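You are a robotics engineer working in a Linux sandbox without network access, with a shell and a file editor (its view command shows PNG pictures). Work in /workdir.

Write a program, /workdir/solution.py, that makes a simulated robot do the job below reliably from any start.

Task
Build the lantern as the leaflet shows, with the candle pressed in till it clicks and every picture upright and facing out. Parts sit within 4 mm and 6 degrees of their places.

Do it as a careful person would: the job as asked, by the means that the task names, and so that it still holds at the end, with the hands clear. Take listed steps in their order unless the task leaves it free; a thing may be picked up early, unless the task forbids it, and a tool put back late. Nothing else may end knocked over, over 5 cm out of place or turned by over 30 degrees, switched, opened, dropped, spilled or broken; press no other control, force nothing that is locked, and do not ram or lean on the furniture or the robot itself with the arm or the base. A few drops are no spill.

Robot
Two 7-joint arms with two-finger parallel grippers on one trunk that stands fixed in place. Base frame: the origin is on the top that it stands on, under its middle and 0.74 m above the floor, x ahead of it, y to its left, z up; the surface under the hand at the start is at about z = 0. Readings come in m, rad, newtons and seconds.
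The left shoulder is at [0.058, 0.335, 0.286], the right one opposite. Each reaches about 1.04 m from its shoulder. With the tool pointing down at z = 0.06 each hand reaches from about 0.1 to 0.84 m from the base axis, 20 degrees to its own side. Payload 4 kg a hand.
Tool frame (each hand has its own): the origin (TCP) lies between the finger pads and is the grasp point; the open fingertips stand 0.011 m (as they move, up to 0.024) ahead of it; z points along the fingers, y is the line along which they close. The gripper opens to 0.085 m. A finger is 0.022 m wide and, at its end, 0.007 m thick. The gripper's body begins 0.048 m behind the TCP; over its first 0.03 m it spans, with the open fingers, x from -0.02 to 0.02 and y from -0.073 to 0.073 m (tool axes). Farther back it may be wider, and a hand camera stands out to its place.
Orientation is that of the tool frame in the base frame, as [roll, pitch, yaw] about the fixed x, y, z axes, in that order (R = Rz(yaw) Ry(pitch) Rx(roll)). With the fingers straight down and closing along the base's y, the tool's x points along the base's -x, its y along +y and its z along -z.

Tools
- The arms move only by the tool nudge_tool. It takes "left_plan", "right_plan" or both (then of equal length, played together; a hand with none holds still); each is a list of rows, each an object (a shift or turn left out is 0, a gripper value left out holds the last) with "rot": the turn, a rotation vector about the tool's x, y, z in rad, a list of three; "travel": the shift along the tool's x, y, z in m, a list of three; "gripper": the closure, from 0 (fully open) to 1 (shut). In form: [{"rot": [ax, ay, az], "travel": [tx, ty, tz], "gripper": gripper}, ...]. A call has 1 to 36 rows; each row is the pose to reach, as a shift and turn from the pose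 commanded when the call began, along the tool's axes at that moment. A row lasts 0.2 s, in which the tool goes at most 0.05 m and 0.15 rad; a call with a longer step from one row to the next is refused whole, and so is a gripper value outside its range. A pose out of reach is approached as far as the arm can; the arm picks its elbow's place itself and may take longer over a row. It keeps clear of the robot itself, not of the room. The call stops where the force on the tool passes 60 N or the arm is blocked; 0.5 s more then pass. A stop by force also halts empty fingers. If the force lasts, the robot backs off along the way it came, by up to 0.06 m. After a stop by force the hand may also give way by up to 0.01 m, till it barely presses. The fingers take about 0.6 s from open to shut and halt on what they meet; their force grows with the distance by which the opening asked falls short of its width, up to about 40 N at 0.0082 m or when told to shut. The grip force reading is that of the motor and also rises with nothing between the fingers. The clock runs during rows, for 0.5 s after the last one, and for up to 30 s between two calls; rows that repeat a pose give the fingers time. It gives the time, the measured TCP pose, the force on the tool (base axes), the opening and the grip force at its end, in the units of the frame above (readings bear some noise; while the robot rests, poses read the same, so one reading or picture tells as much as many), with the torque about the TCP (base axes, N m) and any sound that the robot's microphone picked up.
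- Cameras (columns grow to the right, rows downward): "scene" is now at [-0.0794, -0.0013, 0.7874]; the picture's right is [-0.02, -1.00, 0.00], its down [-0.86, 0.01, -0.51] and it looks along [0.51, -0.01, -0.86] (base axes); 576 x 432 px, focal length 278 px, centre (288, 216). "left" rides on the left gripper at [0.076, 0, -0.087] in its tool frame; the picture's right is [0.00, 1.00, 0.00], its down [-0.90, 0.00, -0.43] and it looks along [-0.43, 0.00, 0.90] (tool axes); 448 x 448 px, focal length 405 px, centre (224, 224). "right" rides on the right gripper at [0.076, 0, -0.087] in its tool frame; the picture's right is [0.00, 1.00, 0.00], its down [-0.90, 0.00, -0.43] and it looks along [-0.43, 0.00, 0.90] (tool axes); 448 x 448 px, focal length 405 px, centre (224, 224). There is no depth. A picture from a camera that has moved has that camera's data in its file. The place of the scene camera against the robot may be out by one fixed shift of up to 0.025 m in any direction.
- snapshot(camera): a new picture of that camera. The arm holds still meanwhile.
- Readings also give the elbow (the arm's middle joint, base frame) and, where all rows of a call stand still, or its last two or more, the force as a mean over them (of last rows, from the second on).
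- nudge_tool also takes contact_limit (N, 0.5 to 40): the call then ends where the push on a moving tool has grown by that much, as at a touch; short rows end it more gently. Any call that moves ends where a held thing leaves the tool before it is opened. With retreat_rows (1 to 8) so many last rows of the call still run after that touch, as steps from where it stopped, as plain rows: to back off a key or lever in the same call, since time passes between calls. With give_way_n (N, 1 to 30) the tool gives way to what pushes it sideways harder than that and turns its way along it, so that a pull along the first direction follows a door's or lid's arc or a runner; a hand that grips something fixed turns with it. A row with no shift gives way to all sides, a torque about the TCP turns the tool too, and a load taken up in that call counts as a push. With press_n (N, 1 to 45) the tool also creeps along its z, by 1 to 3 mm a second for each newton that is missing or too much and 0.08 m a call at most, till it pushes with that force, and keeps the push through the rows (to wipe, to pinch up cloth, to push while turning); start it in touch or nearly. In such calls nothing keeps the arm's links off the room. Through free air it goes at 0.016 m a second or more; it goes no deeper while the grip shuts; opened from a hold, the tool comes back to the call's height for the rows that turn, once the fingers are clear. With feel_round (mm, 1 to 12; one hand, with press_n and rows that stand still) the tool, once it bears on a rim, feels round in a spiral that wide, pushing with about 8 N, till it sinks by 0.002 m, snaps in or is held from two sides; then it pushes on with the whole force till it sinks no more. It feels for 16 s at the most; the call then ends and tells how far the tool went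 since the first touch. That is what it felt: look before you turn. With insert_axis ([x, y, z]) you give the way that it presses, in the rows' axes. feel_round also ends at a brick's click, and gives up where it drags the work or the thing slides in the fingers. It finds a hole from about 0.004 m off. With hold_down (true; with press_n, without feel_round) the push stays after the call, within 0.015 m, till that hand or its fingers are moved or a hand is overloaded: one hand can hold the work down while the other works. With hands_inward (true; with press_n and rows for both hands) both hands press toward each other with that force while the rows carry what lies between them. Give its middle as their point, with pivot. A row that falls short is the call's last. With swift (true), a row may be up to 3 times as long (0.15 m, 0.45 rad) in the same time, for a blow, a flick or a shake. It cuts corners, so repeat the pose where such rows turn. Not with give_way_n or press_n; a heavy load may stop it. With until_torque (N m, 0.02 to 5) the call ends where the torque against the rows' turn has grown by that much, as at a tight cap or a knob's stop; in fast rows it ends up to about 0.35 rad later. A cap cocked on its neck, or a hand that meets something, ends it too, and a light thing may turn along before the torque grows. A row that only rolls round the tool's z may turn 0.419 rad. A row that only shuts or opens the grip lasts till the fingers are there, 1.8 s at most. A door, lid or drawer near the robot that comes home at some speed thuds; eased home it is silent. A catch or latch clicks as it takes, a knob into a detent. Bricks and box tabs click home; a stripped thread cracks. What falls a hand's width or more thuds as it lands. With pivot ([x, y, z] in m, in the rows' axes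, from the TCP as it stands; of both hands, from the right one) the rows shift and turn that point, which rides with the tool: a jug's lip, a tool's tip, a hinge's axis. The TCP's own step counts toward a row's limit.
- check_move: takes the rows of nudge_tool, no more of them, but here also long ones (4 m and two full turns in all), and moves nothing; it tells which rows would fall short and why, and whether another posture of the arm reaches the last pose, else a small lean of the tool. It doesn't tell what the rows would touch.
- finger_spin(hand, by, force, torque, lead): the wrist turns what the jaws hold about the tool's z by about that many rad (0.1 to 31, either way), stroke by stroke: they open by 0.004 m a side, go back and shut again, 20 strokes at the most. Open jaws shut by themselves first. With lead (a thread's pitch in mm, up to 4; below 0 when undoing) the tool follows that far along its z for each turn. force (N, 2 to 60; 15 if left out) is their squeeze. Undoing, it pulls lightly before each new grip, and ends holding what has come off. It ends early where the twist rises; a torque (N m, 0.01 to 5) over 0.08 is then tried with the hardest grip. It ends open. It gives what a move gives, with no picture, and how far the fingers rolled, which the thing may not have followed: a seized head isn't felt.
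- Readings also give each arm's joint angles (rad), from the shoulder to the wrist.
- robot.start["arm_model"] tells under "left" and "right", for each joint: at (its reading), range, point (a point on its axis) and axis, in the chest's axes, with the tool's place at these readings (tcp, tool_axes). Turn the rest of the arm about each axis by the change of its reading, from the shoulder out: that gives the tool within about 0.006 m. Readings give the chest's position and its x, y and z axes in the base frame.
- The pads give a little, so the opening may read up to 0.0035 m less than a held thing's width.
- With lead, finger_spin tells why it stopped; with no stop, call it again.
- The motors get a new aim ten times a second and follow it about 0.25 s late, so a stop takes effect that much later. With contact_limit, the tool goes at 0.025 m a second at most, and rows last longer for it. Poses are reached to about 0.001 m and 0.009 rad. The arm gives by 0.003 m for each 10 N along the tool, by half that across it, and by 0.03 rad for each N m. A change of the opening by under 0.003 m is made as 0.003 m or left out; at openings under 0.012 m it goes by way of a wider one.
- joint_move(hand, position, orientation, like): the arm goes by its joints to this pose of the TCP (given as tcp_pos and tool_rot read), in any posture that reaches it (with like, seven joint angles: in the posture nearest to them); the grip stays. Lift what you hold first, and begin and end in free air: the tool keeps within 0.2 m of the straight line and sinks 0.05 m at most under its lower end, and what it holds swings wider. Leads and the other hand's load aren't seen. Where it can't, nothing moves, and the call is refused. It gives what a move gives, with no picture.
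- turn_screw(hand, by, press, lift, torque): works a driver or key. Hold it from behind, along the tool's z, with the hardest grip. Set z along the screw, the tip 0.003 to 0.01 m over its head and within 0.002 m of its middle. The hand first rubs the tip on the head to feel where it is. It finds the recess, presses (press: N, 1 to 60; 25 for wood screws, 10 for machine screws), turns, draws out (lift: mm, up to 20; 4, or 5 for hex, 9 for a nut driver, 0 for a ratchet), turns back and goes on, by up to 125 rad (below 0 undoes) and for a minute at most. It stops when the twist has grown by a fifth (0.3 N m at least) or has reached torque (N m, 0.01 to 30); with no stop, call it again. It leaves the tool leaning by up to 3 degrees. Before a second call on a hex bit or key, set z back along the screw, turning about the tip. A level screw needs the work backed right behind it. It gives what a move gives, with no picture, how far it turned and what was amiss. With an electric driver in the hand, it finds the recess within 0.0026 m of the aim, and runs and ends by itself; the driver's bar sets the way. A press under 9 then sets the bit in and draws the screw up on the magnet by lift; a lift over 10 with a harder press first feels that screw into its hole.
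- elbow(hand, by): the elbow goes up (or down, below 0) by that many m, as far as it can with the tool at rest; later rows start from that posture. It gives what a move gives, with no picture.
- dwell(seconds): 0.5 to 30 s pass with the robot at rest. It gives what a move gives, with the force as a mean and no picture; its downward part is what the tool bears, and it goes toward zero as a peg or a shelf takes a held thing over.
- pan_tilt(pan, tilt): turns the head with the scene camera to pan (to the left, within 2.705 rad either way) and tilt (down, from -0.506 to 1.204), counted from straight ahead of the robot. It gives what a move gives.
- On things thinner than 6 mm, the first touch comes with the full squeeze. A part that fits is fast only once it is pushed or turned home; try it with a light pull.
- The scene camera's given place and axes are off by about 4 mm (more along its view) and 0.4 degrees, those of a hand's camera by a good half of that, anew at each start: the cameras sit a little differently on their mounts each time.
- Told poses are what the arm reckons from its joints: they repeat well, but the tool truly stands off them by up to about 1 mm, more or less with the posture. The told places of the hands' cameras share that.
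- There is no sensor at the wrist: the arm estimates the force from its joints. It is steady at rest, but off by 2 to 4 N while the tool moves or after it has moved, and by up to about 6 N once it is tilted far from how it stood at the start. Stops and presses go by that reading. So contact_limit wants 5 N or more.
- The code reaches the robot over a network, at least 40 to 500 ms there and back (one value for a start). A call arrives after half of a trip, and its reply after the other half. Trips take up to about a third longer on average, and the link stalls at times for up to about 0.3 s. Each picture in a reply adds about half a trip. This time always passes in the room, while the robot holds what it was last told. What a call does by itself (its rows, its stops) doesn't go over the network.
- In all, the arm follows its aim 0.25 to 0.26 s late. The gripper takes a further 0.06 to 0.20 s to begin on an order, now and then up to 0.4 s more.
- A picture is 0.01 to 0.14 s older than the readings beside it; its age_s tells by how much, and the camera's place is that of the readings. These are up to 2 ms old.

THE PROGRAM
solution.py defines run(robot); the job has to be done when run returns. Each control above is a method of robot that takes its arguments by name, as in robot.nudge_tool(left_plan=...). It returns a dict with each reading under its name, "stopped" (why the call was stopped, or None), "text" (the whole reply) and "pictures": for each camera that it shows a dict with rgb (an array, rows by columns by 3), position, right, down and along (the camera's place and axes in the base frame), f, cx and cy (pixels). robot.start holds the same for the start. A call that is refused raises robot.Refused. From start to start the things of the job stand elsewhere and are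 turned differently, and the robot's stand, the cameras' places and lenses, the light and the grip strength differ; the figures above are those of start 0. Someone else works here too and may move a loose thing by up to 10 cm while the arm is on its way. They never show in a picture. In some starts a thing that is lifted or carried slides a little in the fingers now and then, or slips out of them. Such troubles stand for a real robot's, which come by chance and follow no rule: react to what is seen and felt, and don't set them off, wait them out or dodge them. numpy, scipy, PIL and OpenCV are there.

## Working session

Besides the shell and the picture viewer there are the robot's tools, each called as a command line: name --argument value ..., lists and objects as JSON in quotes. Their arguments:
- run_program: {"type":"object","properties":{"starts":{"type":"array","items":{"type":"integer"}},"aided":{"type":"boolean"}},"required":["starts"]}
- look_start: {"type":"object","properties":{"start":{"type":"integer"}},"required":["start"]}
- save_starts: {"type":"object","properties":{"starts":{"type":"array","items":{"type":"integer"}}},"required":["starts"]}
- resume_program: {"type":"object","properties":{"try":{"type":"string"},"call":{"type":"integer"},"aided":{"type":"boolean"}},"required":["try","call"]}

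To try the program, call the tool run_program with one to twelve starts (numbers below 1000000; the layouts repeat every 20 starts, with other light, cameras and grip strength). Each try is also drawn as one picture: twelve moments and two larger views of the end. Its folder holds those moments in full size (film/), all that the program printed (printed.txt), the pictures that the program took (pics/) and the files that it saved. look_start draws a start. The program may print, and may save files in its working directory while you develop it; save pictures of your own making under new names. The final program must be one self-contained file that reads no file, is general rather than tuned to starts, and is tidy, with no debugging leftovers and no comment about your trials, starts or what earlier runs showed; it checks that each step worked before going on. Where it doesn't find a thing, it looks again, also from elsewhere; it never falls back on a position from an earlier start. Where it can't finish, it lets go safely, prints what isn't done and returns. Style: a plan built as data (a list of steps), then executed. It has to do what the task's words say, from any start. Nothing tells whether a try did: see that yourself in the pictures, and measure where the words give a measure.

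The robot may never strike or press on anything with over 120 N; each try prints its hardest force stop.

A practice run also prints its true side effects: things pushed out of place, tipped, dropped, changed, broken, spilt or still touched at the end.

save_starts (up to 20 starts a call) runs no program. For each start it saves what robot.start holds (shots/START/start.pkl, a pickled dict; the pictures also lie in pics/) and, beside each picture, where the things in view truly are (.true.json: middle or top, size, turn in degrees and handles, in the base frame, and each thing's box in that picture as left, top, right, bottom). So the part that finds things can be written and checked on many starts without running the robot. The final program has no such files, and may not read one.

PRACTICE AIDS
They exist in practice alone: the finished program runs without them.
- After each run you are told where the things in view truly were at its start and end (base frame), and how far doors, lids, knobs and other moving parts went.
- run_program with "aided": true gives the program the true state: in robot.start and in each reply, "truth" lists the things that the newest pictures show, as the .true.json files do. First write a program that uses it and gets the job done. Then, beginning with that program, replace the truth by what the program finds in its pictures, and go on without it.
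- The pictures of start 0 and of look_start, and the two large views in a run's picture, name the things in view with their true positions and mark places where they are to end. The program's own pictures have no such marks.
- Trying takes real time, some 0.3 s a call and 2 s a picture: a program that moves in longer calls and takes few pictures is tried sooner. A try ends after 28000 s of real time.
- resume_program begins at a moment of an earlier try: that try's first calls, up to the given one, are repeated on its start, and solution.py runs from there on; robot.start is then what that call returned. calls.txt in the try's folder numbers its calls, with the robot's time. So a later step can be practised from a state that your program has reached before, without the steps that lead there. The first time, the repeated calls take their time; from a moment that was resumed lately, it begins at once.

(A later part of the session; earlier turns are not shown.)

```bash
cd /workdir; ls runs | tail -5; ls runs/008_start0 | head -30; cat runs/008_start0/log.txt; cat runs/008_start0/printed.txt
```

```text
007_start6
007_start7
007_start8
007_start9
008_start0
calls.txt
film
film.png
log.txt
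pics
printed.txt
solution.py
v_001.pkl
v_002.pkl
v_003.pkl
v_004.pkl
v_005.pkl
v_006.pkl
v_007.pkl
v_008.pkl
v_009.pkl
v_010.pkl
v_011.pkl
v_012.pkl
v_013.pkl
v_014.pkl
v_015.pkl
v_016.pkl
v_017.pkl
v_018.pkl
v_019.pkl
v_020.pkl
v_021.pkl
v_022.pkl
v_023.pkl
  31.7 calib right [2.6 0.5 3.6] r[ 0.    -0.003 -0.002] base [335.4 -39.8   8. ] r[ 0.     0.    -0.003] | true-est [-0.4 -0.2  0. ] tilt 0 yaw -90.0
  79.3 calib left [ 0.4 -3.   0.4] r[-0.005 -0.004 -0.002] base [334.3 -39.3   8. ] r[ 0.     0.    -0.004] | true-est [ 0.7 -0.7  0. ] tilt 0 yaw -90.0
  99.2 board [345.5 -39.7   0. ] r[ 0.001 -0.001 -0.002]
  99.2 part roof [414.2 120.6  12. ] r[ 0.003  0.003 -0.001]  
  99.2 part post [395.9 298.9  11.3] r[-0.009  0.01   3.135]  
  99.2 part post [275.9 225.4  10.1] r[ 0.001 -0.003 -1.502]  
  99.2 part post [276.8 299.8   9.5] r[ 0.006 -0.004 -3.121]  
  99.2 part post [394.8 224.8  10.7] r[-0.001 -0.003 -1.521]  
  99.2 part panel [ 396.8 -201.4    8.8] r[-0.033 -0.002 -3.134]  
  99.2 part panel [ 393.6 -326.3    8.8] r[0.083 0.002 3.14 ]  
  99.2 part panel [ 262.9 -324.3    8.2] r[ 0.008  0.06  -0.004]  
  99.2 part panel [ 268.2 -199.7    8.6] r[0.01  0.013 3.138]  
  99.2 part candle [260.2 101.3  11.7] r[ 0.    -0.001 -0.   ]  
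 141.6 take candle left 016 [0.7] head 1.57 lean 0.0 final w 0.0381 39.6 [258.6  99.2  10.2] r[ 0.005 -0.002  0.   ] | true-est [ 1.4  0.9 -1.2] tilt 0 yaw -90.0
 143.8    grasp 017 0.74 foot [-0.5  0.9 31.1] d [-0.1  0.9  1.5] [ 2.4 -1.9 -1.3] | true-est [1.6 1.1 0.8] tilt 0 yaw -90.0
 146.0    grasp 018 0.8 foot [-0.3  0.9 30.9] d [ 0.2 -0.  -0.2] [ 1.1 -1.8 -0.4] | true-est [0.8 0.7 0.4] tilt 0 yaw -91.0
 146.0    base 018 [0.74] [-0.3 -0.3] -0.0062 | true-est [ 1.  -0.3  0. ] tilt 0 yaw -90.0
 147.2    grasp 019 0.81 foot [-0.8  1.  31.1] d [-0.5  0.1  0.2] [-0.9 -1.2 -0.4] | true-est [0.9 0.4 0. ] tilt 1 yaw -91.0
 147.2    base 019 [0.7] [-0.1  0.2] -0.0083 | true-est [ 1.1 -0.5  0. ] tilt 0 yaw -90.0
 151.6     nudge_tool stopped in row 6 (left hand): the force on the tool changed by as much as was asked; the commanded pose now li ['heard: snap']
 151.6 set candle head 1.56 off [-0.4 -0.6 -0.2] F [-2.0, -1.6, 0.0]
 155.8    base 020 [0.85] [0.1 0.7] -0.009 | true-est [ 0.9 -1.2  0. ] tilt 0 yaw -90.0
 155.8 seat candle 020 [0.85, 0.68, 0.69, 0.69, 0.68] 0.1 | true-est [1.5 0.2 0.2] tilt 0 yaw -91.0
 167.8 take post left 021 [0.78] head -3.13 lean 0.01 final w 0.016 39.8 [276.2 225.2   9.5] r[ 0.003  0.002 -1.56 ] | true-est [-1.1 -0.1 -1.2] tilt 0 yaw -90.0
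 170.3    grasp 022 0.68 foot [-1.2  0.  96.2] d [-1.2  0.   2.2] [ 4.3 -5.1 -0.2] | true-est [0.3 0.5 0.9] tilt 0 yaw -89.0
 173.6    grasp 023 0.75 foot [-1.   1.3 95.8] d [ 0.2  1.2 -0.3] [-3.2  0.6  3.9] | true-est [0.2 0.4 0.5] tilt 0 yaw -91.0
 173.6    base 023 [0.8] [ 0.6 -2.3] -0.0105 | true-est [0.3 1.1 0. ] tilt 0 yaw -90.0
 174.9    grasp 024 0.8 foot [-1.6  0.8 95.5] d [-0.6 -0.4 -0.3] [ 2.  -1.3 -1.3] | true-est [-0.1  0.7  0.2] tilt 0 yaw -90.0
 174.9    base 024 [0.81] [-0.2  0.4] -0.0076 | true-est [0.5 0.7 0. ] tilt 0 yaw -90.0
 179.8     nudge_tool stopped in row 8 (left hand): the force on the tool changed by as much as was asked; the commanded pose now li []
 179.8 set post head 3.14 off [ 0.2 -0.   0.3] F [-1.8, -1.0, -1.1]
 184.2    base 025 [0.79] [-0.1  0.5] -0.0075 | true-est [0.6 0.2 0. ] tilt 0 yaw -90.0
 184.2 seat post 025 [0.79, 0.88, 0.88, 0.56, 0.55, 0.53, 0.42, 0.39] -0.2 | true-est [ 0.7  0.5 -0. ] tilt 0 yaw -90.0
 199.7 take post left 026 [0.79] head 1.58 lean 0.01 final w 0.016 39.6 [394.  223.9  10. ] r[ 0.003  0.003 -1.562] | true-est [ 1.1  1.3 -1.7] tilt 0 yaw -90.0
 202.6    grasp 027 0.7 foot [-0.7  0.6 96.9] d [-0.8  0.6  2.6] [ 4.5 -1.6  2.9] | true-est [ 0.9 -0.2  1.2] tilt 0 yaw -90.0
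 206.5    grasp 028 0.78 foot [-0.6  0.2 97.1] d [ 0.1 -0.4  0.2] [ 0.3  1.1 -3.1] | true-est [ 0.1 -0.1  1.3] tilt 0 yaw -180.0
 206.5    base 028 [0.78] [0.6 1. ] -0.0089 | true-est [ 0.  -0.8  0. ] tilt 0 yaw -90.0
 208.2    grasp 029 0.78 foot [-0.5  0.3 96.9] d [ 0.1  0.1 -0.2] [-0.9  0.1 -2.5] | true-est [ 0.8 -0.7  0.6] tilt 0 yaw 180.0
 208.2    base 029 [0.77] [-0.4  0. ] -0.0092 | true-est [ 0.4 -0.8  0. ] tilt 0 yaw -90.0
 213.0     nudge_tool stopped in row 7 (left hand): the force on the tool changed by as much as was asked; the commanded pose now li []
 213.0 set post head -0.01 off [ 0.   0.1 -0. ] F [-0.6, 0.6, -0.1]
 217.0    base 030 [0.77] [ 0.4 -0.4] -0.0092 | true-est [-0.  -0.4  0. ] tilt 0 yaw -90.0
 217.0 seat post 030 [0.77, 0.85, 0.85, 0.58, 0.57, 0.55, 0.43, 0.41] 0.3 | true-est [ 0.7 -0.4  0.3] tilt 0 yaw 180.0
 231.5 take post left 031 [0.83] head 3.14 lean 0.0 final w 0.016 39.1 [396.1 299.7  10.5] r[-0.001 -0.004  3.138] | true-est [-1.1  0.4 -2.2] tilt 0 yaw -90.0
 234.0    grasp 032 0.72 foot [-1.4  0.1 97.4] d [-1.4  0.1  2.9] [ 5.2 -5.9  4.8] | true-est [-0.2  1.   0.6] tilt 0 yaw -90.0
 237.6    grasp 033 0.76 foot [-0.8  0.5 98.6] d [0.6 0.4 1.2] [-1.4  3.2 -1.8] | true-est [0.3 0.5 0.4] tilt 0 yaw 180.0
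 237.6    base 033 [0.76] [-1.2 -0.4] -0.0055 | true-est [1.2 0.  0. ] tilt 0 yaw -90.0
 239.0    grasp 034 0.75 foot [-0.7  0.7 98.7] d [0.1 0.1 0.1] [-1.1  1.1  0.3] | true-est [0.6 0.8 0.2] tilt 0 yaw -180.0
 239.0    base 034 [0.76] [-0.  -0.1] -0.0054 | true-est [1.2 0.1 0. ] tilt 0 yaw -90.0
 243.6     nudge_tool stopped in row 7 (left hand): the force on the tool changed by as much as was asked; the commanded pose now li []
 243.6 set post head 1.57 off [-0.1 -0.1 -0.2] F [-0.5, 0.2, -0.2]
 248.1    base 035 [0.74] [0.3 0.5] -0.007 | true-est [ 1.  -0.3  0. ] tilt 0 yaw -90.0
 248.1 seat post 035 [0.74, 0.85, 0.85, 0.56, 0.55, 0.53, 0.41, 0.39] 0.1 | true-est [0.9 0.  0.5] tilt 0 yaw -180.0
 258.7 take post left 036 [0.85] head 3.14 lean 0.12 final w 0.016 39.8 [275.9 299.9   9.1] r[-0.005 -0.004  3.139] | true-est [-0.7  0.2 -0.8] tilt 0 yaw -90.0
 261.4    grasp 037 0.73 foot [ 9.3  0.6 95.1] d [-1.5  0.6  1.4] [ 3.5 -7.7  4.7] | true-est [-0.   0.1  0.5] tilt 0 yaw -90.0
 264.3     nudge_tool stopped in row 10 (left hand): the held thing left the tool; the commanded pose is now the measured one []
 264.3 PRINT back left post: the post slipped out of the left hand.
 282.2    base 040 [0.6] [-0.1  1.2] -0.0097 | true-est [ 1.  -1.6  0. ] tilt 0 yaw -90.0
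 315.2 found post 043 0.83 [328.  142.1   8.2] r[ 0.     0.002 -2.426] up [ 0. -0.  1.] x [-0.76 -0.66 -0.  ] True | true-est [0.  0.  0.1] tilt 0 yaw -139.0 64
 337.8 take post left 044 [0.83] head 2.28 lean 0.01 final w 0.016 39.8 [327.9 141.6   8. ] r[ 0.001  0.008 -2.428] | true-est [0.  0.7 0.3] tilt 0 yaw -139.0
 340.1    grasp 045 0.77 foot [-0.5  0.3 94.7] d [-0.1  0.3  0.7] [5.1 0.4 0.5] | true-est [0.4 0.6 0.8] tilt 0 yaw -139.0
 342.4    grasp 046 0.78 foot [-0.2  0.5 94.3] d [ 0.3  0.2 -0.4] [ 0.2  2.3 -2.8] | true-est [ 0.9 -0.1  0.8] tilt 1 yaw -180.0
 342.4    base 046 [0.78] [ 0.1 -1. ] -0.0078 | true-est [ 0.9 -0.6  0. ] tilt 0 yaw -90.0
 343.7    grasp 047 0.79 foot [ 0.2  0.9 95.2] d [0.4 0.4 0.9] [-1.3  1.2  0.5] | true-est [0.8 0.6 1.5] tilt 0 yaw -180.0
 343.7    base 047 [0.76] [-0.3 -0.3] -0.0085 | true-est [ 1.3 -0.3  0. ] tilt 0 yaw -90.0
 348.4     nudge_tool stopped in row 7 (left hand): the force on the tool changed by as much as was asked; the commanded pose now li []
 348.4 set post head 1.56 off [-0.2 -0.  -1.1] F [-0.6, 0.0, -0.7]
 352.9    base 048 [0.78] [0.2 0.7] -0.007 | true-est [ 1.1 -1.   0. ] tilt 0 yaw -90.0
 352.9 seat post 048 [0.78, 0.85, 0.85, 0.56, 0.54, 0.53, 0.43, 0.38] -0.0 | true-est [1.  0.2 1.4] tilt 0 yaw -180.0
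 378.3 take panel right 049 [0.8] head 1.57 lean 0.02 final w 0.0031 34.6 [ 266.8 -200.8    8.8] r[0.019 0.011 3.136] | true-est [-0.3  0.5 -0.8] tilt 2 yaw -90.0
 381.4    grasp 050 0.69 foot [-0.3  0.2 74.6] d [ 0.   0.2 -3. ] [ 0.8 -1.8  2.1] | true-est [ 0.4  0.4 -3.2] tilt 1 yaw -90.0
 388.0    grasp 051 0.5 foot [-0.8  2.  73.9] d [-0.4  1.8 -0.7] [-6.6 -0.4 -5.6] | true-est [-2.  -0.5 -4.3] tilt 0 yaw 89.0
 388.0    base 051 [0.75] [ 2.  -0.1] -0.0071 | true-est [-0.9 -0.9  0. ] tilt 0 yaw -90.0
 389.4    grasp 052 0.69 foot [-0.1  1.9 72.4] d [ 0.7 -0.1 -1.4] [ 8.5  1.9 -2.5] | true-est [-2.2 -0.3 -5.7] tilt 1 yaw 89.0
 389.4    base 052 [0.76] [-0.2  0.5] -0.0083 | true-est [-0.8 -1.4  0. ] tilt 0 yaw -90.0
 397.4     nudge_tool stopped in row 25 (right hand): the force on the tool changed by as much as was asked; the commanded pose now  []
 397.4    grasp 053 0.62 foot [ 0.2  1.7 77. ] d [ 0.2 -0.3  4.5] [-1.5 -0.9  4. ] | true-est [-1.1 -1.4 -1.3] tilt 0 yaw 90.0
 397.4 set panel head -1.58 off [0.1 0.5 1.3] F [-0.4, -0.3, 1.9]
 402.2    base 054 [0.78] [-0.2  0.2] -0.0099 | true-est [-0.6 -1.6  0. ] tilt 0 yaw -90.0
 402.2 seat panel 054 [0.86, 0.88, 0.63, 0.6, 0.58, 0.25, 0.25, 0.25, 0.25] 3.7 | true-est [-2.1 -0.4 -1.3] tilt 0 yaw 90.0
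 414.8     nudge_tool stopped in row 13 (right hand): the force on the tool changed by as much as was asked; the commanded pose now  []
 416.2 PRESSED panel
 435.3    base 057 [0.72] [-1.2 -0.5] -0.0072 | true-est [ 0.6 -1.1  0. ] tilt 0 yaw -90.0
 435.3 seat panel 057 [0.84, 0.73, 0.72, 0.45, 0.45, 0.28, 0.29, 0.19, 0.19] 0.6 | true-est [-1.1 -0.4 -1.3] tilt 0 yaw 90.0
 453.1 take panel right 058 [0.77] head -1.57 lean 0.03 final w 0.0028 34.3 [ 396.8 -199.1    8.8] r[0.039 0.001 3.14 ] | true-est [-0.9 -1.  -0.8] tilt 2 yaw -90.0
 455.9    grasp 059 0.61 foot [-0.   1.8 91.4] d [ 0.1  1.8 13.3] [-2.4  1.2  4.8] | true-est [-1.2 -0.9 11.9] tilt 1 yaw -90.0
 459.6    grasp 060 0.68 foot [ 0.4  0.9 79.1] d [  0.5  -0.9 -12.3] [ 6.1  1.4 -3.9] | true-est [-1.5  0.5  0.2] tilt 0 yaw 180.0
 459.6    base 060 [0.75] [ 1.3 -1. ] -0.0073 | true-est [-0.7 -0.1  0. ] tilt 0 yaw -90.0
 461.0    grasp 061 0.76 foot [ 0.3  0.6 73. ] d [-0.1 -0.3 -6.1] [ 1.  -1.8  3.2] | true-est [-0.9  0.9 -5.6] tilt 0 yaw 179.0
 461.0    base 061 [0.74] [-0.1 -0.1] -0.007 | true-est [-0.7  0.   0. ] tilt 0 yaw -90.0
 469.4     nudge_tool stopped in row 26 (right hand): the force on the tool changed by as much as was asked; the commanded pose now  []
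 469.4    grasp 062 0.6 foot [ 0.5  0.3 75.3] d [ 0.2 -0.3  2.4] [-1.1 -0.4 -1.5] | true-est [-0.9  1.  -3.4] tilt 0 yaw 179.0
 469.4 set panel head 3.13 off [-0.   0.2  3.4] F [-1.4, 1.3, 1.2]
 474.4    base 063 [0.72] [-0.7  0.6] -0.0125 | true-est [ 0.1 -0.6  0. ] tilt 0 yaw -90.0
 474.4 seat panel 063 [0.94, 0.92, 0.61, 0.6, 0.45, 0.26, 0.27, 0.24, 0.27] 0.6 | true-est [-0.9  1.  -3.4] tilt 0 yaw 179.0
 485.7 take panel right 064 [0.75] head 1.57 lean 0.05 final w 0.0028 34.6 [ 394.1 -325.7    9. ] r[0.075 0.004 3.14 ] | true-est [ 0.8  0.6 -1. ] tilt 2 yaw -90.0
 488.5    grasp 065 0.71 foot [ 1.3 -0.  76.2] d [ 0.5 -0.  -2.6] [1.4 1.1 3.6] | true-est [ 0.1  1.6 -4. ] tilt 3 yaw -90.0
 492.1    grasp 066 0.66 foot [ 1.8  0.5 78.9] d [0.5 0.5 2.8] [2.4 0.8 2.4] | true-est [-1.7  0.3 -0.5] tilt 0 yaw -1.0
 492.1    base 066 [0.75] [ 1.2 -0.3] -0.0114 | true-est [-1.1 -0.3  0. ] tilt 0 yaw -90.0
 493.5    grasp 067 0.71 foot [ 2.1  0.1 78.2] d [ 0.3 -0.4 -0.7] [0.8 0.3 0.6] | true-est [-1.7  1.  -1.9] tilt 0 yaw -1.0
 493.5    base 067 [0.73] [-0.3  0.1] -0.0104 | true-est [-0.8 -0.4  0. ] tilt 0 yaw -90.0
 501.9     nudge_tool stopped in row 26 (right hand): the force on the tool changed by as much as was asked; the commanded pose now  []
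 501.9 set panel head 3.13 off [ 0.4 -0.1  1.4] F [-0.2, 1.8, 1.0]
 506.5    base 068 [0.79] [ 0.6 -0.5] -0.0087 | true-est [-1.4  0.   0. ] tilt 0 yaw -90.0
 506.5 seat panel 068 [0.94, 0.36, 0.64, 0.61, 0.42, 0.25, 0.18, 0.25, 0.27] 0.7 | true-est [-1.7 -0.1 -1.4] tilt 0 yaw -1.0
 517.7 take panel right 069 [0.81] head 1.56 lean 0.26 final w 0.0028 34.5 [ 264.6 -324.6    8.3] r[ 0.005  0.046 -0.003] | true-est [ 0.3 -0.2 -0.3] tilt 2 yaw -90.0
 520.9    grasp 070 0.72 foot [17.6 -0.1 71.9] d [-0.4 -0.1 -3.7] [ 3.  -0.9  5.5] | true-est [ 0.3  0.9 -3.8] tilt 3 yaw -90.0
 527.4    grasp 071 0.29 foot [17.6 -0.1 71.9] d [0. 0. 0.] [ 0. -0.  0.] | true-est [ 0.5 -0.8 -3.2] tilt 0 yaw 89.0
 527.4    base 071 [0.68] [-0.3  0.7] -0.0119 | true-est [-1.1 -0.7  0. ] tilt 0 yaw -90.0
 528.8    grasp 072 0.42 foot [18.2  1.8 74.5] d [0.7 1.9 2.6] [-12.9  -1.6  -6.5] | true-est [-1.1 -0.4 -0.9] tilt 0 yaw 90.0
 528.8    base 072 [0.72] [-0.1 -0.1] -0.0108 | true-est [-1.  -0.6  0. ] tilt 0 yaw -90.0
 537.1     nudge_tool stopped in row 26 (right hand): the force on the tool changed by as much as was asked; the commanded pose now  []
 537.1 set panel head -1.57 off [-0.  -0.5  1. ] F [-0.8, 0.7, 1.5]
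 541.7    base 073 [0.77] [ 0.2 -0.3] -0.0118 | true-est [-1.2 -0.3  0. ] tilt 0 yaw -90.0
 541.7 seat panel 073 [0.94, 0.64, 0.59, 0.59, 0.26, 0.22, 0.19, 0.15, 0.14] 0.2 | true-est [-1.3 -0.9 -1. ] tilt 0 yaw 90.0
 563.8 take roof left 074 [0.73] head 3.14 lean 0.0 final w 0.0216 40.4 [414.8 119.8   8.5] r[ 0.003  0.006 -0.006] | true-est [0.  0.3 0. ] tilt 0 yaw -90.0
 566.7    grasp 075 0.92 foot [-0.2  0.7 66.8] d [0.  0.7 0.6] [-3.1 -3.8  1.9] | true-est [-0.2  0.6  0.6] tilt 0 yaw -90.0
 568.9    grasp 076 0.86 foot [-0.1  0.6 67.2] d [ 0.1 -0.1  0.4] [2.3 1.4 1.7] | true-est [-0.5  1.   0.1] tilt 0 yaw -90.0
 568.9    base 076 [0.59] [-0.2  0.1] -0.0084 | true-est [-1.  -0.4  0. ] tilt 0 yaw -90.0
 570.1    grasp 077 0.88 foot [-0.1  0.6 66.8] d [-0.   0.  -0.4] [ 0.6  0.3 -0.9] | true-est [-0.6  0.8  0.2] tilt 1 yaw -90.0
 570.1    base 077 [0.65] [-0.2  0.5] -0.0092 | true-est [-0.9 -0.9  0. ] tilt 0 yaw -90.0
 574.4     nudge_tool stopped in row 5 (left hand): the force on the tool changed by as much as was asked; the commanded pose now li []
 574.4 set roof head 3.14 off [ 0.7  0.2 -0.4] F [-1.5, -0.4, -2.0]
 578.6    base 078 [0.89] [-0.6  0.8] -0.01 | true-est [-0.3 -1.7  0. ] tilt 0 yaw -90.0
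 578.6 seat roof 078 [0.89, 0.78, 0.78, 0.78, 0.55] -0.1 | true-est [-0.5  1.   0.9] tilt 0 yaw -90.0
 578.6 PRINT The lantern is built.
 586.4 real 753
back left post: the post slipped out of the left hand.
The lantern is built.
```

```bash
cd /workdir; cat src/a_geom.py src/b_models.py
```

```text
"""Builds the picture lantern from its kit, in the order of the leaflet.

Parts are found by their colour and measured by laying their shapes on the edges in the hand
cameras' pictures. Each step of PLAN takes one part, sets it in and checks that it sits.
"""
import itertools
from dataclasses import dataclass
from functools import lru_cache

import cv2
import numpy as np
from scipy.spatial import ConvexHull
from scipy.spatial.transform import Rotation

PI = np.pi
MM = 0.001
QUARTERS = (0.0, PI / 2, PI, -PI / 2)


class Mishap(Exception):
    """A step went wrong in a way that a fresh look may mend."""


class Stuck(Exception):
    """The job cannot go on."""


# ---------------------------------------------------------------- poses (4 x 4 matrices)

def shift(x=0.0, y=0.0, z=0.0):
    T = np.eye(4)
    T[:3, 3] = x, y, z
    return T


def turn(x=0.0, y=0.0, z=0.0):
    T = np.eye(4)
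    T[:3, :3] = cv2.Rodrigues(np.array([x, y, z], float))[0]
    return T


def twist(v):
    return shift(*v[:3]) @ turn(*v[3:])


def apply(T, points):
    return points @ T[:3, :3].T + T[:3, 3]


def rotvec(T):
    return Rotation.from_matrix(T[:3, :3]).as_rotvec()


def placed(T, position):
    """The orientation of T at another position."""
    return shift(*(position - T[:3, 3])) @ T


def raised(T, height):
    """T, lifted to that height if it is lower."""
    return shift(z=max(0.0, height - T[2, 3])) @ T


def norm(v):
    return np.linalg.norm(v, axis=-1)


def wrap(angle, period=2 * PI):
    return (angle + period / 2) % period - period / 2


def lean(tool):
    """The angle by which a tool points away from straight down."""
    return np.arccos(np.clip(-tool[2, 2], -1, 1))


def heading(tool):
    """The turn of a tool about the vertical."""
    return np.arctan2(-tool[1, 0] - tool[0, 1], tool[1, 1] - tool[0, 0])


inv = np.linalg.inv
DOWN = turn(y=PI)


# ---------------------------------------------------------------- shapes (given in mm)

def slab(x0, x1, y0, y1, z):
    return [(x0, y0, z), (x1, y0, z), (x1, y1, z), (x0, y1, z)]


def square(half, z, x=0.0, y=0.0):
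    return slab(x - half, x + half, y - half, y + half, z)


def circle(radius, z):
    return [(radius * np.cos(a), radius * np.sin(a), z) for a in np.arange(24) * PI / 12]


def box(x0, x1, y0, y1, z0, z1):
    return slab(x0, x1, y0, y1, z0) + slab(x0, x1, y0, y1, z1)


def lathe(*profile):
    return [point for radius, z in profile for point in circle(radius, z)]


def fourfold(points):
    return [apply(turn(z=a), np.array(points, float)) for a in QUARTERS]


def along(a, b, spacing):
    """Evenly spaced points between a and b."""
    count = max(1, int(norm(b - a) / spacing))
    return a + np.outer(np.arange(count) + 0.5, b - a) / count


class Shape:
    """A union of convex solids. Pictures show the edges of the sharp ones, and the lines."""

    def __init__(self, sharp=(), plain=(), lines=(), spacing=2.0):
        self.corners = [np.array(solid, float) * MM for solid in (*sharp, *plain)]
        self.planes, edges, skin = [], [], []
        for number, corners in enumerate(self.corners):
            hull = ConvexHull(corners)
            self.planes.append(np.unique(hull.equations.round(7), axis=0))
            for i, neighbours in enumerate(hull.neighbors):
                for j in neighbours[neighbours > i]:
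                    n1, n2 = hull.equations[i, :3], hull.equations[j, :3]
                    a, b = corners[np.intersect1d(hull.simplices[i], hull.simplices[j])]
                    if n1 @ n2 < 0.9999:
                        skin += [a, b, *along(a, b, max(5 * MM, norm(b - a) / 20))]
                        if number < len(sharp):
                            edges.append((a, b, n1, n2 if n1 @ n2 > 0.8 else -n1))
        for line in lines:
            ring = np.array(line, float) * MM
            edges += [(a, b, (0, 0, 1), (0, 0, -1)) for a, b in zip(ring, np.roll(ring, 1, 0))]
        rows = []
        for a, b, n1, n2 in edges:
            points = along(a, b, spacing * MM)
            rows += [(point, (b - a) / len(points), n1, n2) for point in points]
        self.points, self.runs, self.left, self.right = np.array(rows).reshape(-1, 4, 3).transpose(1, 0, 2)
        self.skin = np.unique(skin, axis=0)
        self.middle = (self.skin.min(0) + self.skin.max(0)) / 2
        self.radius = norm(self.skin - self.middle).max()

    def hides(self, eye, points):
        """Which sight lines from the eye to the points pass through the shape."""
        hidden = np.zeros(len(points), bool)
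        for planes in self.planes:
            out = planes[:, :3] @ eye + planes[:, 3] + 0.02 * MM
            rate = (points - eye) @ planes[:, :3].T
            cross = -out / np.where(np.abs(rate) < 1e-12, 1e-12, rate)
            enter = np.where(rate <= -1e-12, cross, 0.0).max(1)
            leave = np.where(rate <= -1e-12, 1.0, cross).min(1)
            hidden |= enter < np.minimum(leave, 1.0)
        return hidden

    def distance(self, points):
        """A lower bound of each point's distance from the shape, below 0 inside it."""
        return np.min([(points @ planes[:, :3].T + planes[:, 3]).max(1) for planes in self.planes], axis=0)


@dataclass(eq=False)
class Thing:
    """A shape at a pose in the base frame."""
    shape: Shape
    pose: np.ndarray
    colour: str = ""

    @property
    def middle(self):
        return apply(self.pose, self.shape.middle)

    def gap(self, others):
        """About the least distance to any of the others."""
        least = 0.1
        for other in others:
            if norm(self.middle - other.middle) - self.shape.radius - other.shape.radius < least:
                M = inv(other.pose) @ self.pose
                least = min(least, other.shape.distance(apply(M, self.shape.skin)).min(),
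                            self.shape.distance(apply(inv(M), other.shape.skin)).min())
        return least


# ---------------------------------------------------------------- the kit and the gripper

BOARD_TOP = 0.008
HOLE = 42
TABLE = Shape(plain=[box(-1000, 1000, -1000, 1000, -100, 0)])
BOARD = Shape(plain=[box(-150, 150, -380, 380, 0, 8)], lines=[slab(-150, 150, -380, 380, 8)], spacing=8)
LEAFLET_ZONE = Shape(plain=[slab(165, 450, -400, 400, 0) + slab(220, 450, -400, 400, 280)])
BASE = Shape(plain=[square(57.4, 0) + square(57.4, 24) + square(56, 26), lathe((14.9, 26), (14.9, 34))],
             lines=[square(57.6, 25), circle(15, 34), *fourfold(square(5.5, 26, HOLE, HOLE))])
POST = Shape([*fourfold(slab(1.8, 8, 1.8, 8, 18) + slab(1.8, 8, 1.8, 8, 103.5) + slab(3.2, 7.3, 3.2, 7.3, 107.4)),
              square(5, 0) + square(5.4, 18), square(4, 18) + square(4, 107.4)])
PANEL = Shape([box(-1.5, 1.5, -37.5, 37.5, 0, 88)], spacing=1.5)
CANDLE = Shape([lathe((19, 8), (19, 27.8), (17.8, 29)), lathe((10.5, 0), (10.5, 8)),
                lathe((3.2, 29), (6, 35), (4, 44.5), (1, 52))])
ROOF = Shape([square(61, 11) + square(9.5, 41)], spacing=3,
             plain=[square(56, 0) + square(56, 11), lathe((9, 41), (9, 58)), lathe((10.8, 58), (10.3, 61), (3, 67))])


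def fingertip(opening):
    """How far the fingertips stand ahead of the TCP."""
    return 0.057 * np.sqrt(1 - ((opening / 2 - 0.005) / 0.057) ** 2) - 0.033


@lru_cache(maxsize=None)
def gripper(opening, whole=True):
    """The fingers in the tool frame at an opening in mm; if whole, with body, wrist and camera."""
    w, tip = opening / 2, fingertip(opening * MM) / MM
    pad = box(-11, 11, w, w + 7.5, tip - 38, tip)
    link = slab(-14, 14, w + 6, w + 11, tip - 18) + slab(-14, 14, w + 1, w + 19, tip - 44)
    knuckle = slab(-20, 20, w + 1, w + 19, tip - 44) + slab(-20, 20, 5, 70, -80)
    fingers = [np.array(solid) * [1, side, 1] for solid in (pad, link, knuckle) for side in (1, -1)]
    rest = [box(-20, 20, -45, 45, -80, -48), lathe((47, -300), (47, -80)), box(40, 96, -24, 24, -125, -78)]
    return Shape(plain=fingers + rest * whole)


@dataclass(eq=False)
class Grip:
    """A way to hold a part: the tool's pose on it, and whether the part can be set in from it."""
    pose: np.ndarray
    width: float
    opening: float
    final: bool
    cost: float


def grips(pivot, reach, width, opening, headings, tilts, final=True, cost=0.0):
    """Grips about a pivot in the part (y, z), which lies that far ahead of the TCP; all in mm."""
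    return [Grip(shift(0, *np.multiply(pivot, MM)) @ turn(z=h) @ DOWN @ turn(y=t) @ shift(z=-reach * MM),
                 width * MM, opening * MM, final, cost)
            for h in headings for t in sorted({*tilts, *(-t for t in tilts)})]


@dataclass(eq=False)
class Kind:
    """A kind of part. Its frame stands at its foot, z up; a panel's picture faces its x."""
    name: str
    shape: Shape
    colour: str
    count: int
    turns: tuple        # turns about z that leave it as good as before
    grips: list
    lead: float         # length of the guided way into its seat
    push: float         # force that sets it in
    crown: float        # height of the face that the fingertips may press on
    holder: Shape = None


SLIGHT = (0.0, 0.12, 0.25)
FACES = (PI / 2, -PI / 2)
KINDS = {kind.name: kind for kind in (
    Kind("base", BASE, "brown", 1, QUARTERS, [], 0, 0, 0),
    Kind("roof", ROOF, "brown", 1, QUARTERS, grips((0, 59), 6, 21.6, 50, QUARTERS, SLIGHT), 0.008, 10, 0.067),
    Kind("post", POST, "brown", 4, QUARTERS,
         grips((0, 90), 4, 16, 34, QUARTERS, SLIGHT + (0.5,))
         + [grip for z in (50, 40, 30) for grip in
            grips((0, z), 16, 16, 30, QUARTERS, (PI / 2, 1.2), False, (50 - z) / 100)],
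         0.018, 12, 0.1075, Shape(plain=[square(9.5, 0) + square(9.5, 17.9)])),
    Kind("panel", PANEL, "white", 4, (0.0,),
         grips((0, 74), 4, 3, 25, FACES, SLIGHT)
         + [grip for z in (44, 32, 56, 20) for reach in (8, 12) for grip in
            grips((0, z), reach, 75, 83, (0, PI), (PI / 2,), False, abs(z - 44) / 100 + reach / 100)],
         0.090, 12, 0.088, Shape(plain=[box(-4.5, 4.5, -41, 41, 0, 12)])),
    Kind("candle", CANDLE, "white", 1, tuple(np.arange(8) * PI / 4),
         grips((0, 19), 10, 38, 66, QUARTERS, SLIGHT + (0.55, 0.8, 1.05)),
         0.008, 25, 0.029, Shape(plain=[lathe((15, 0), (15, 7))])),
)}
```

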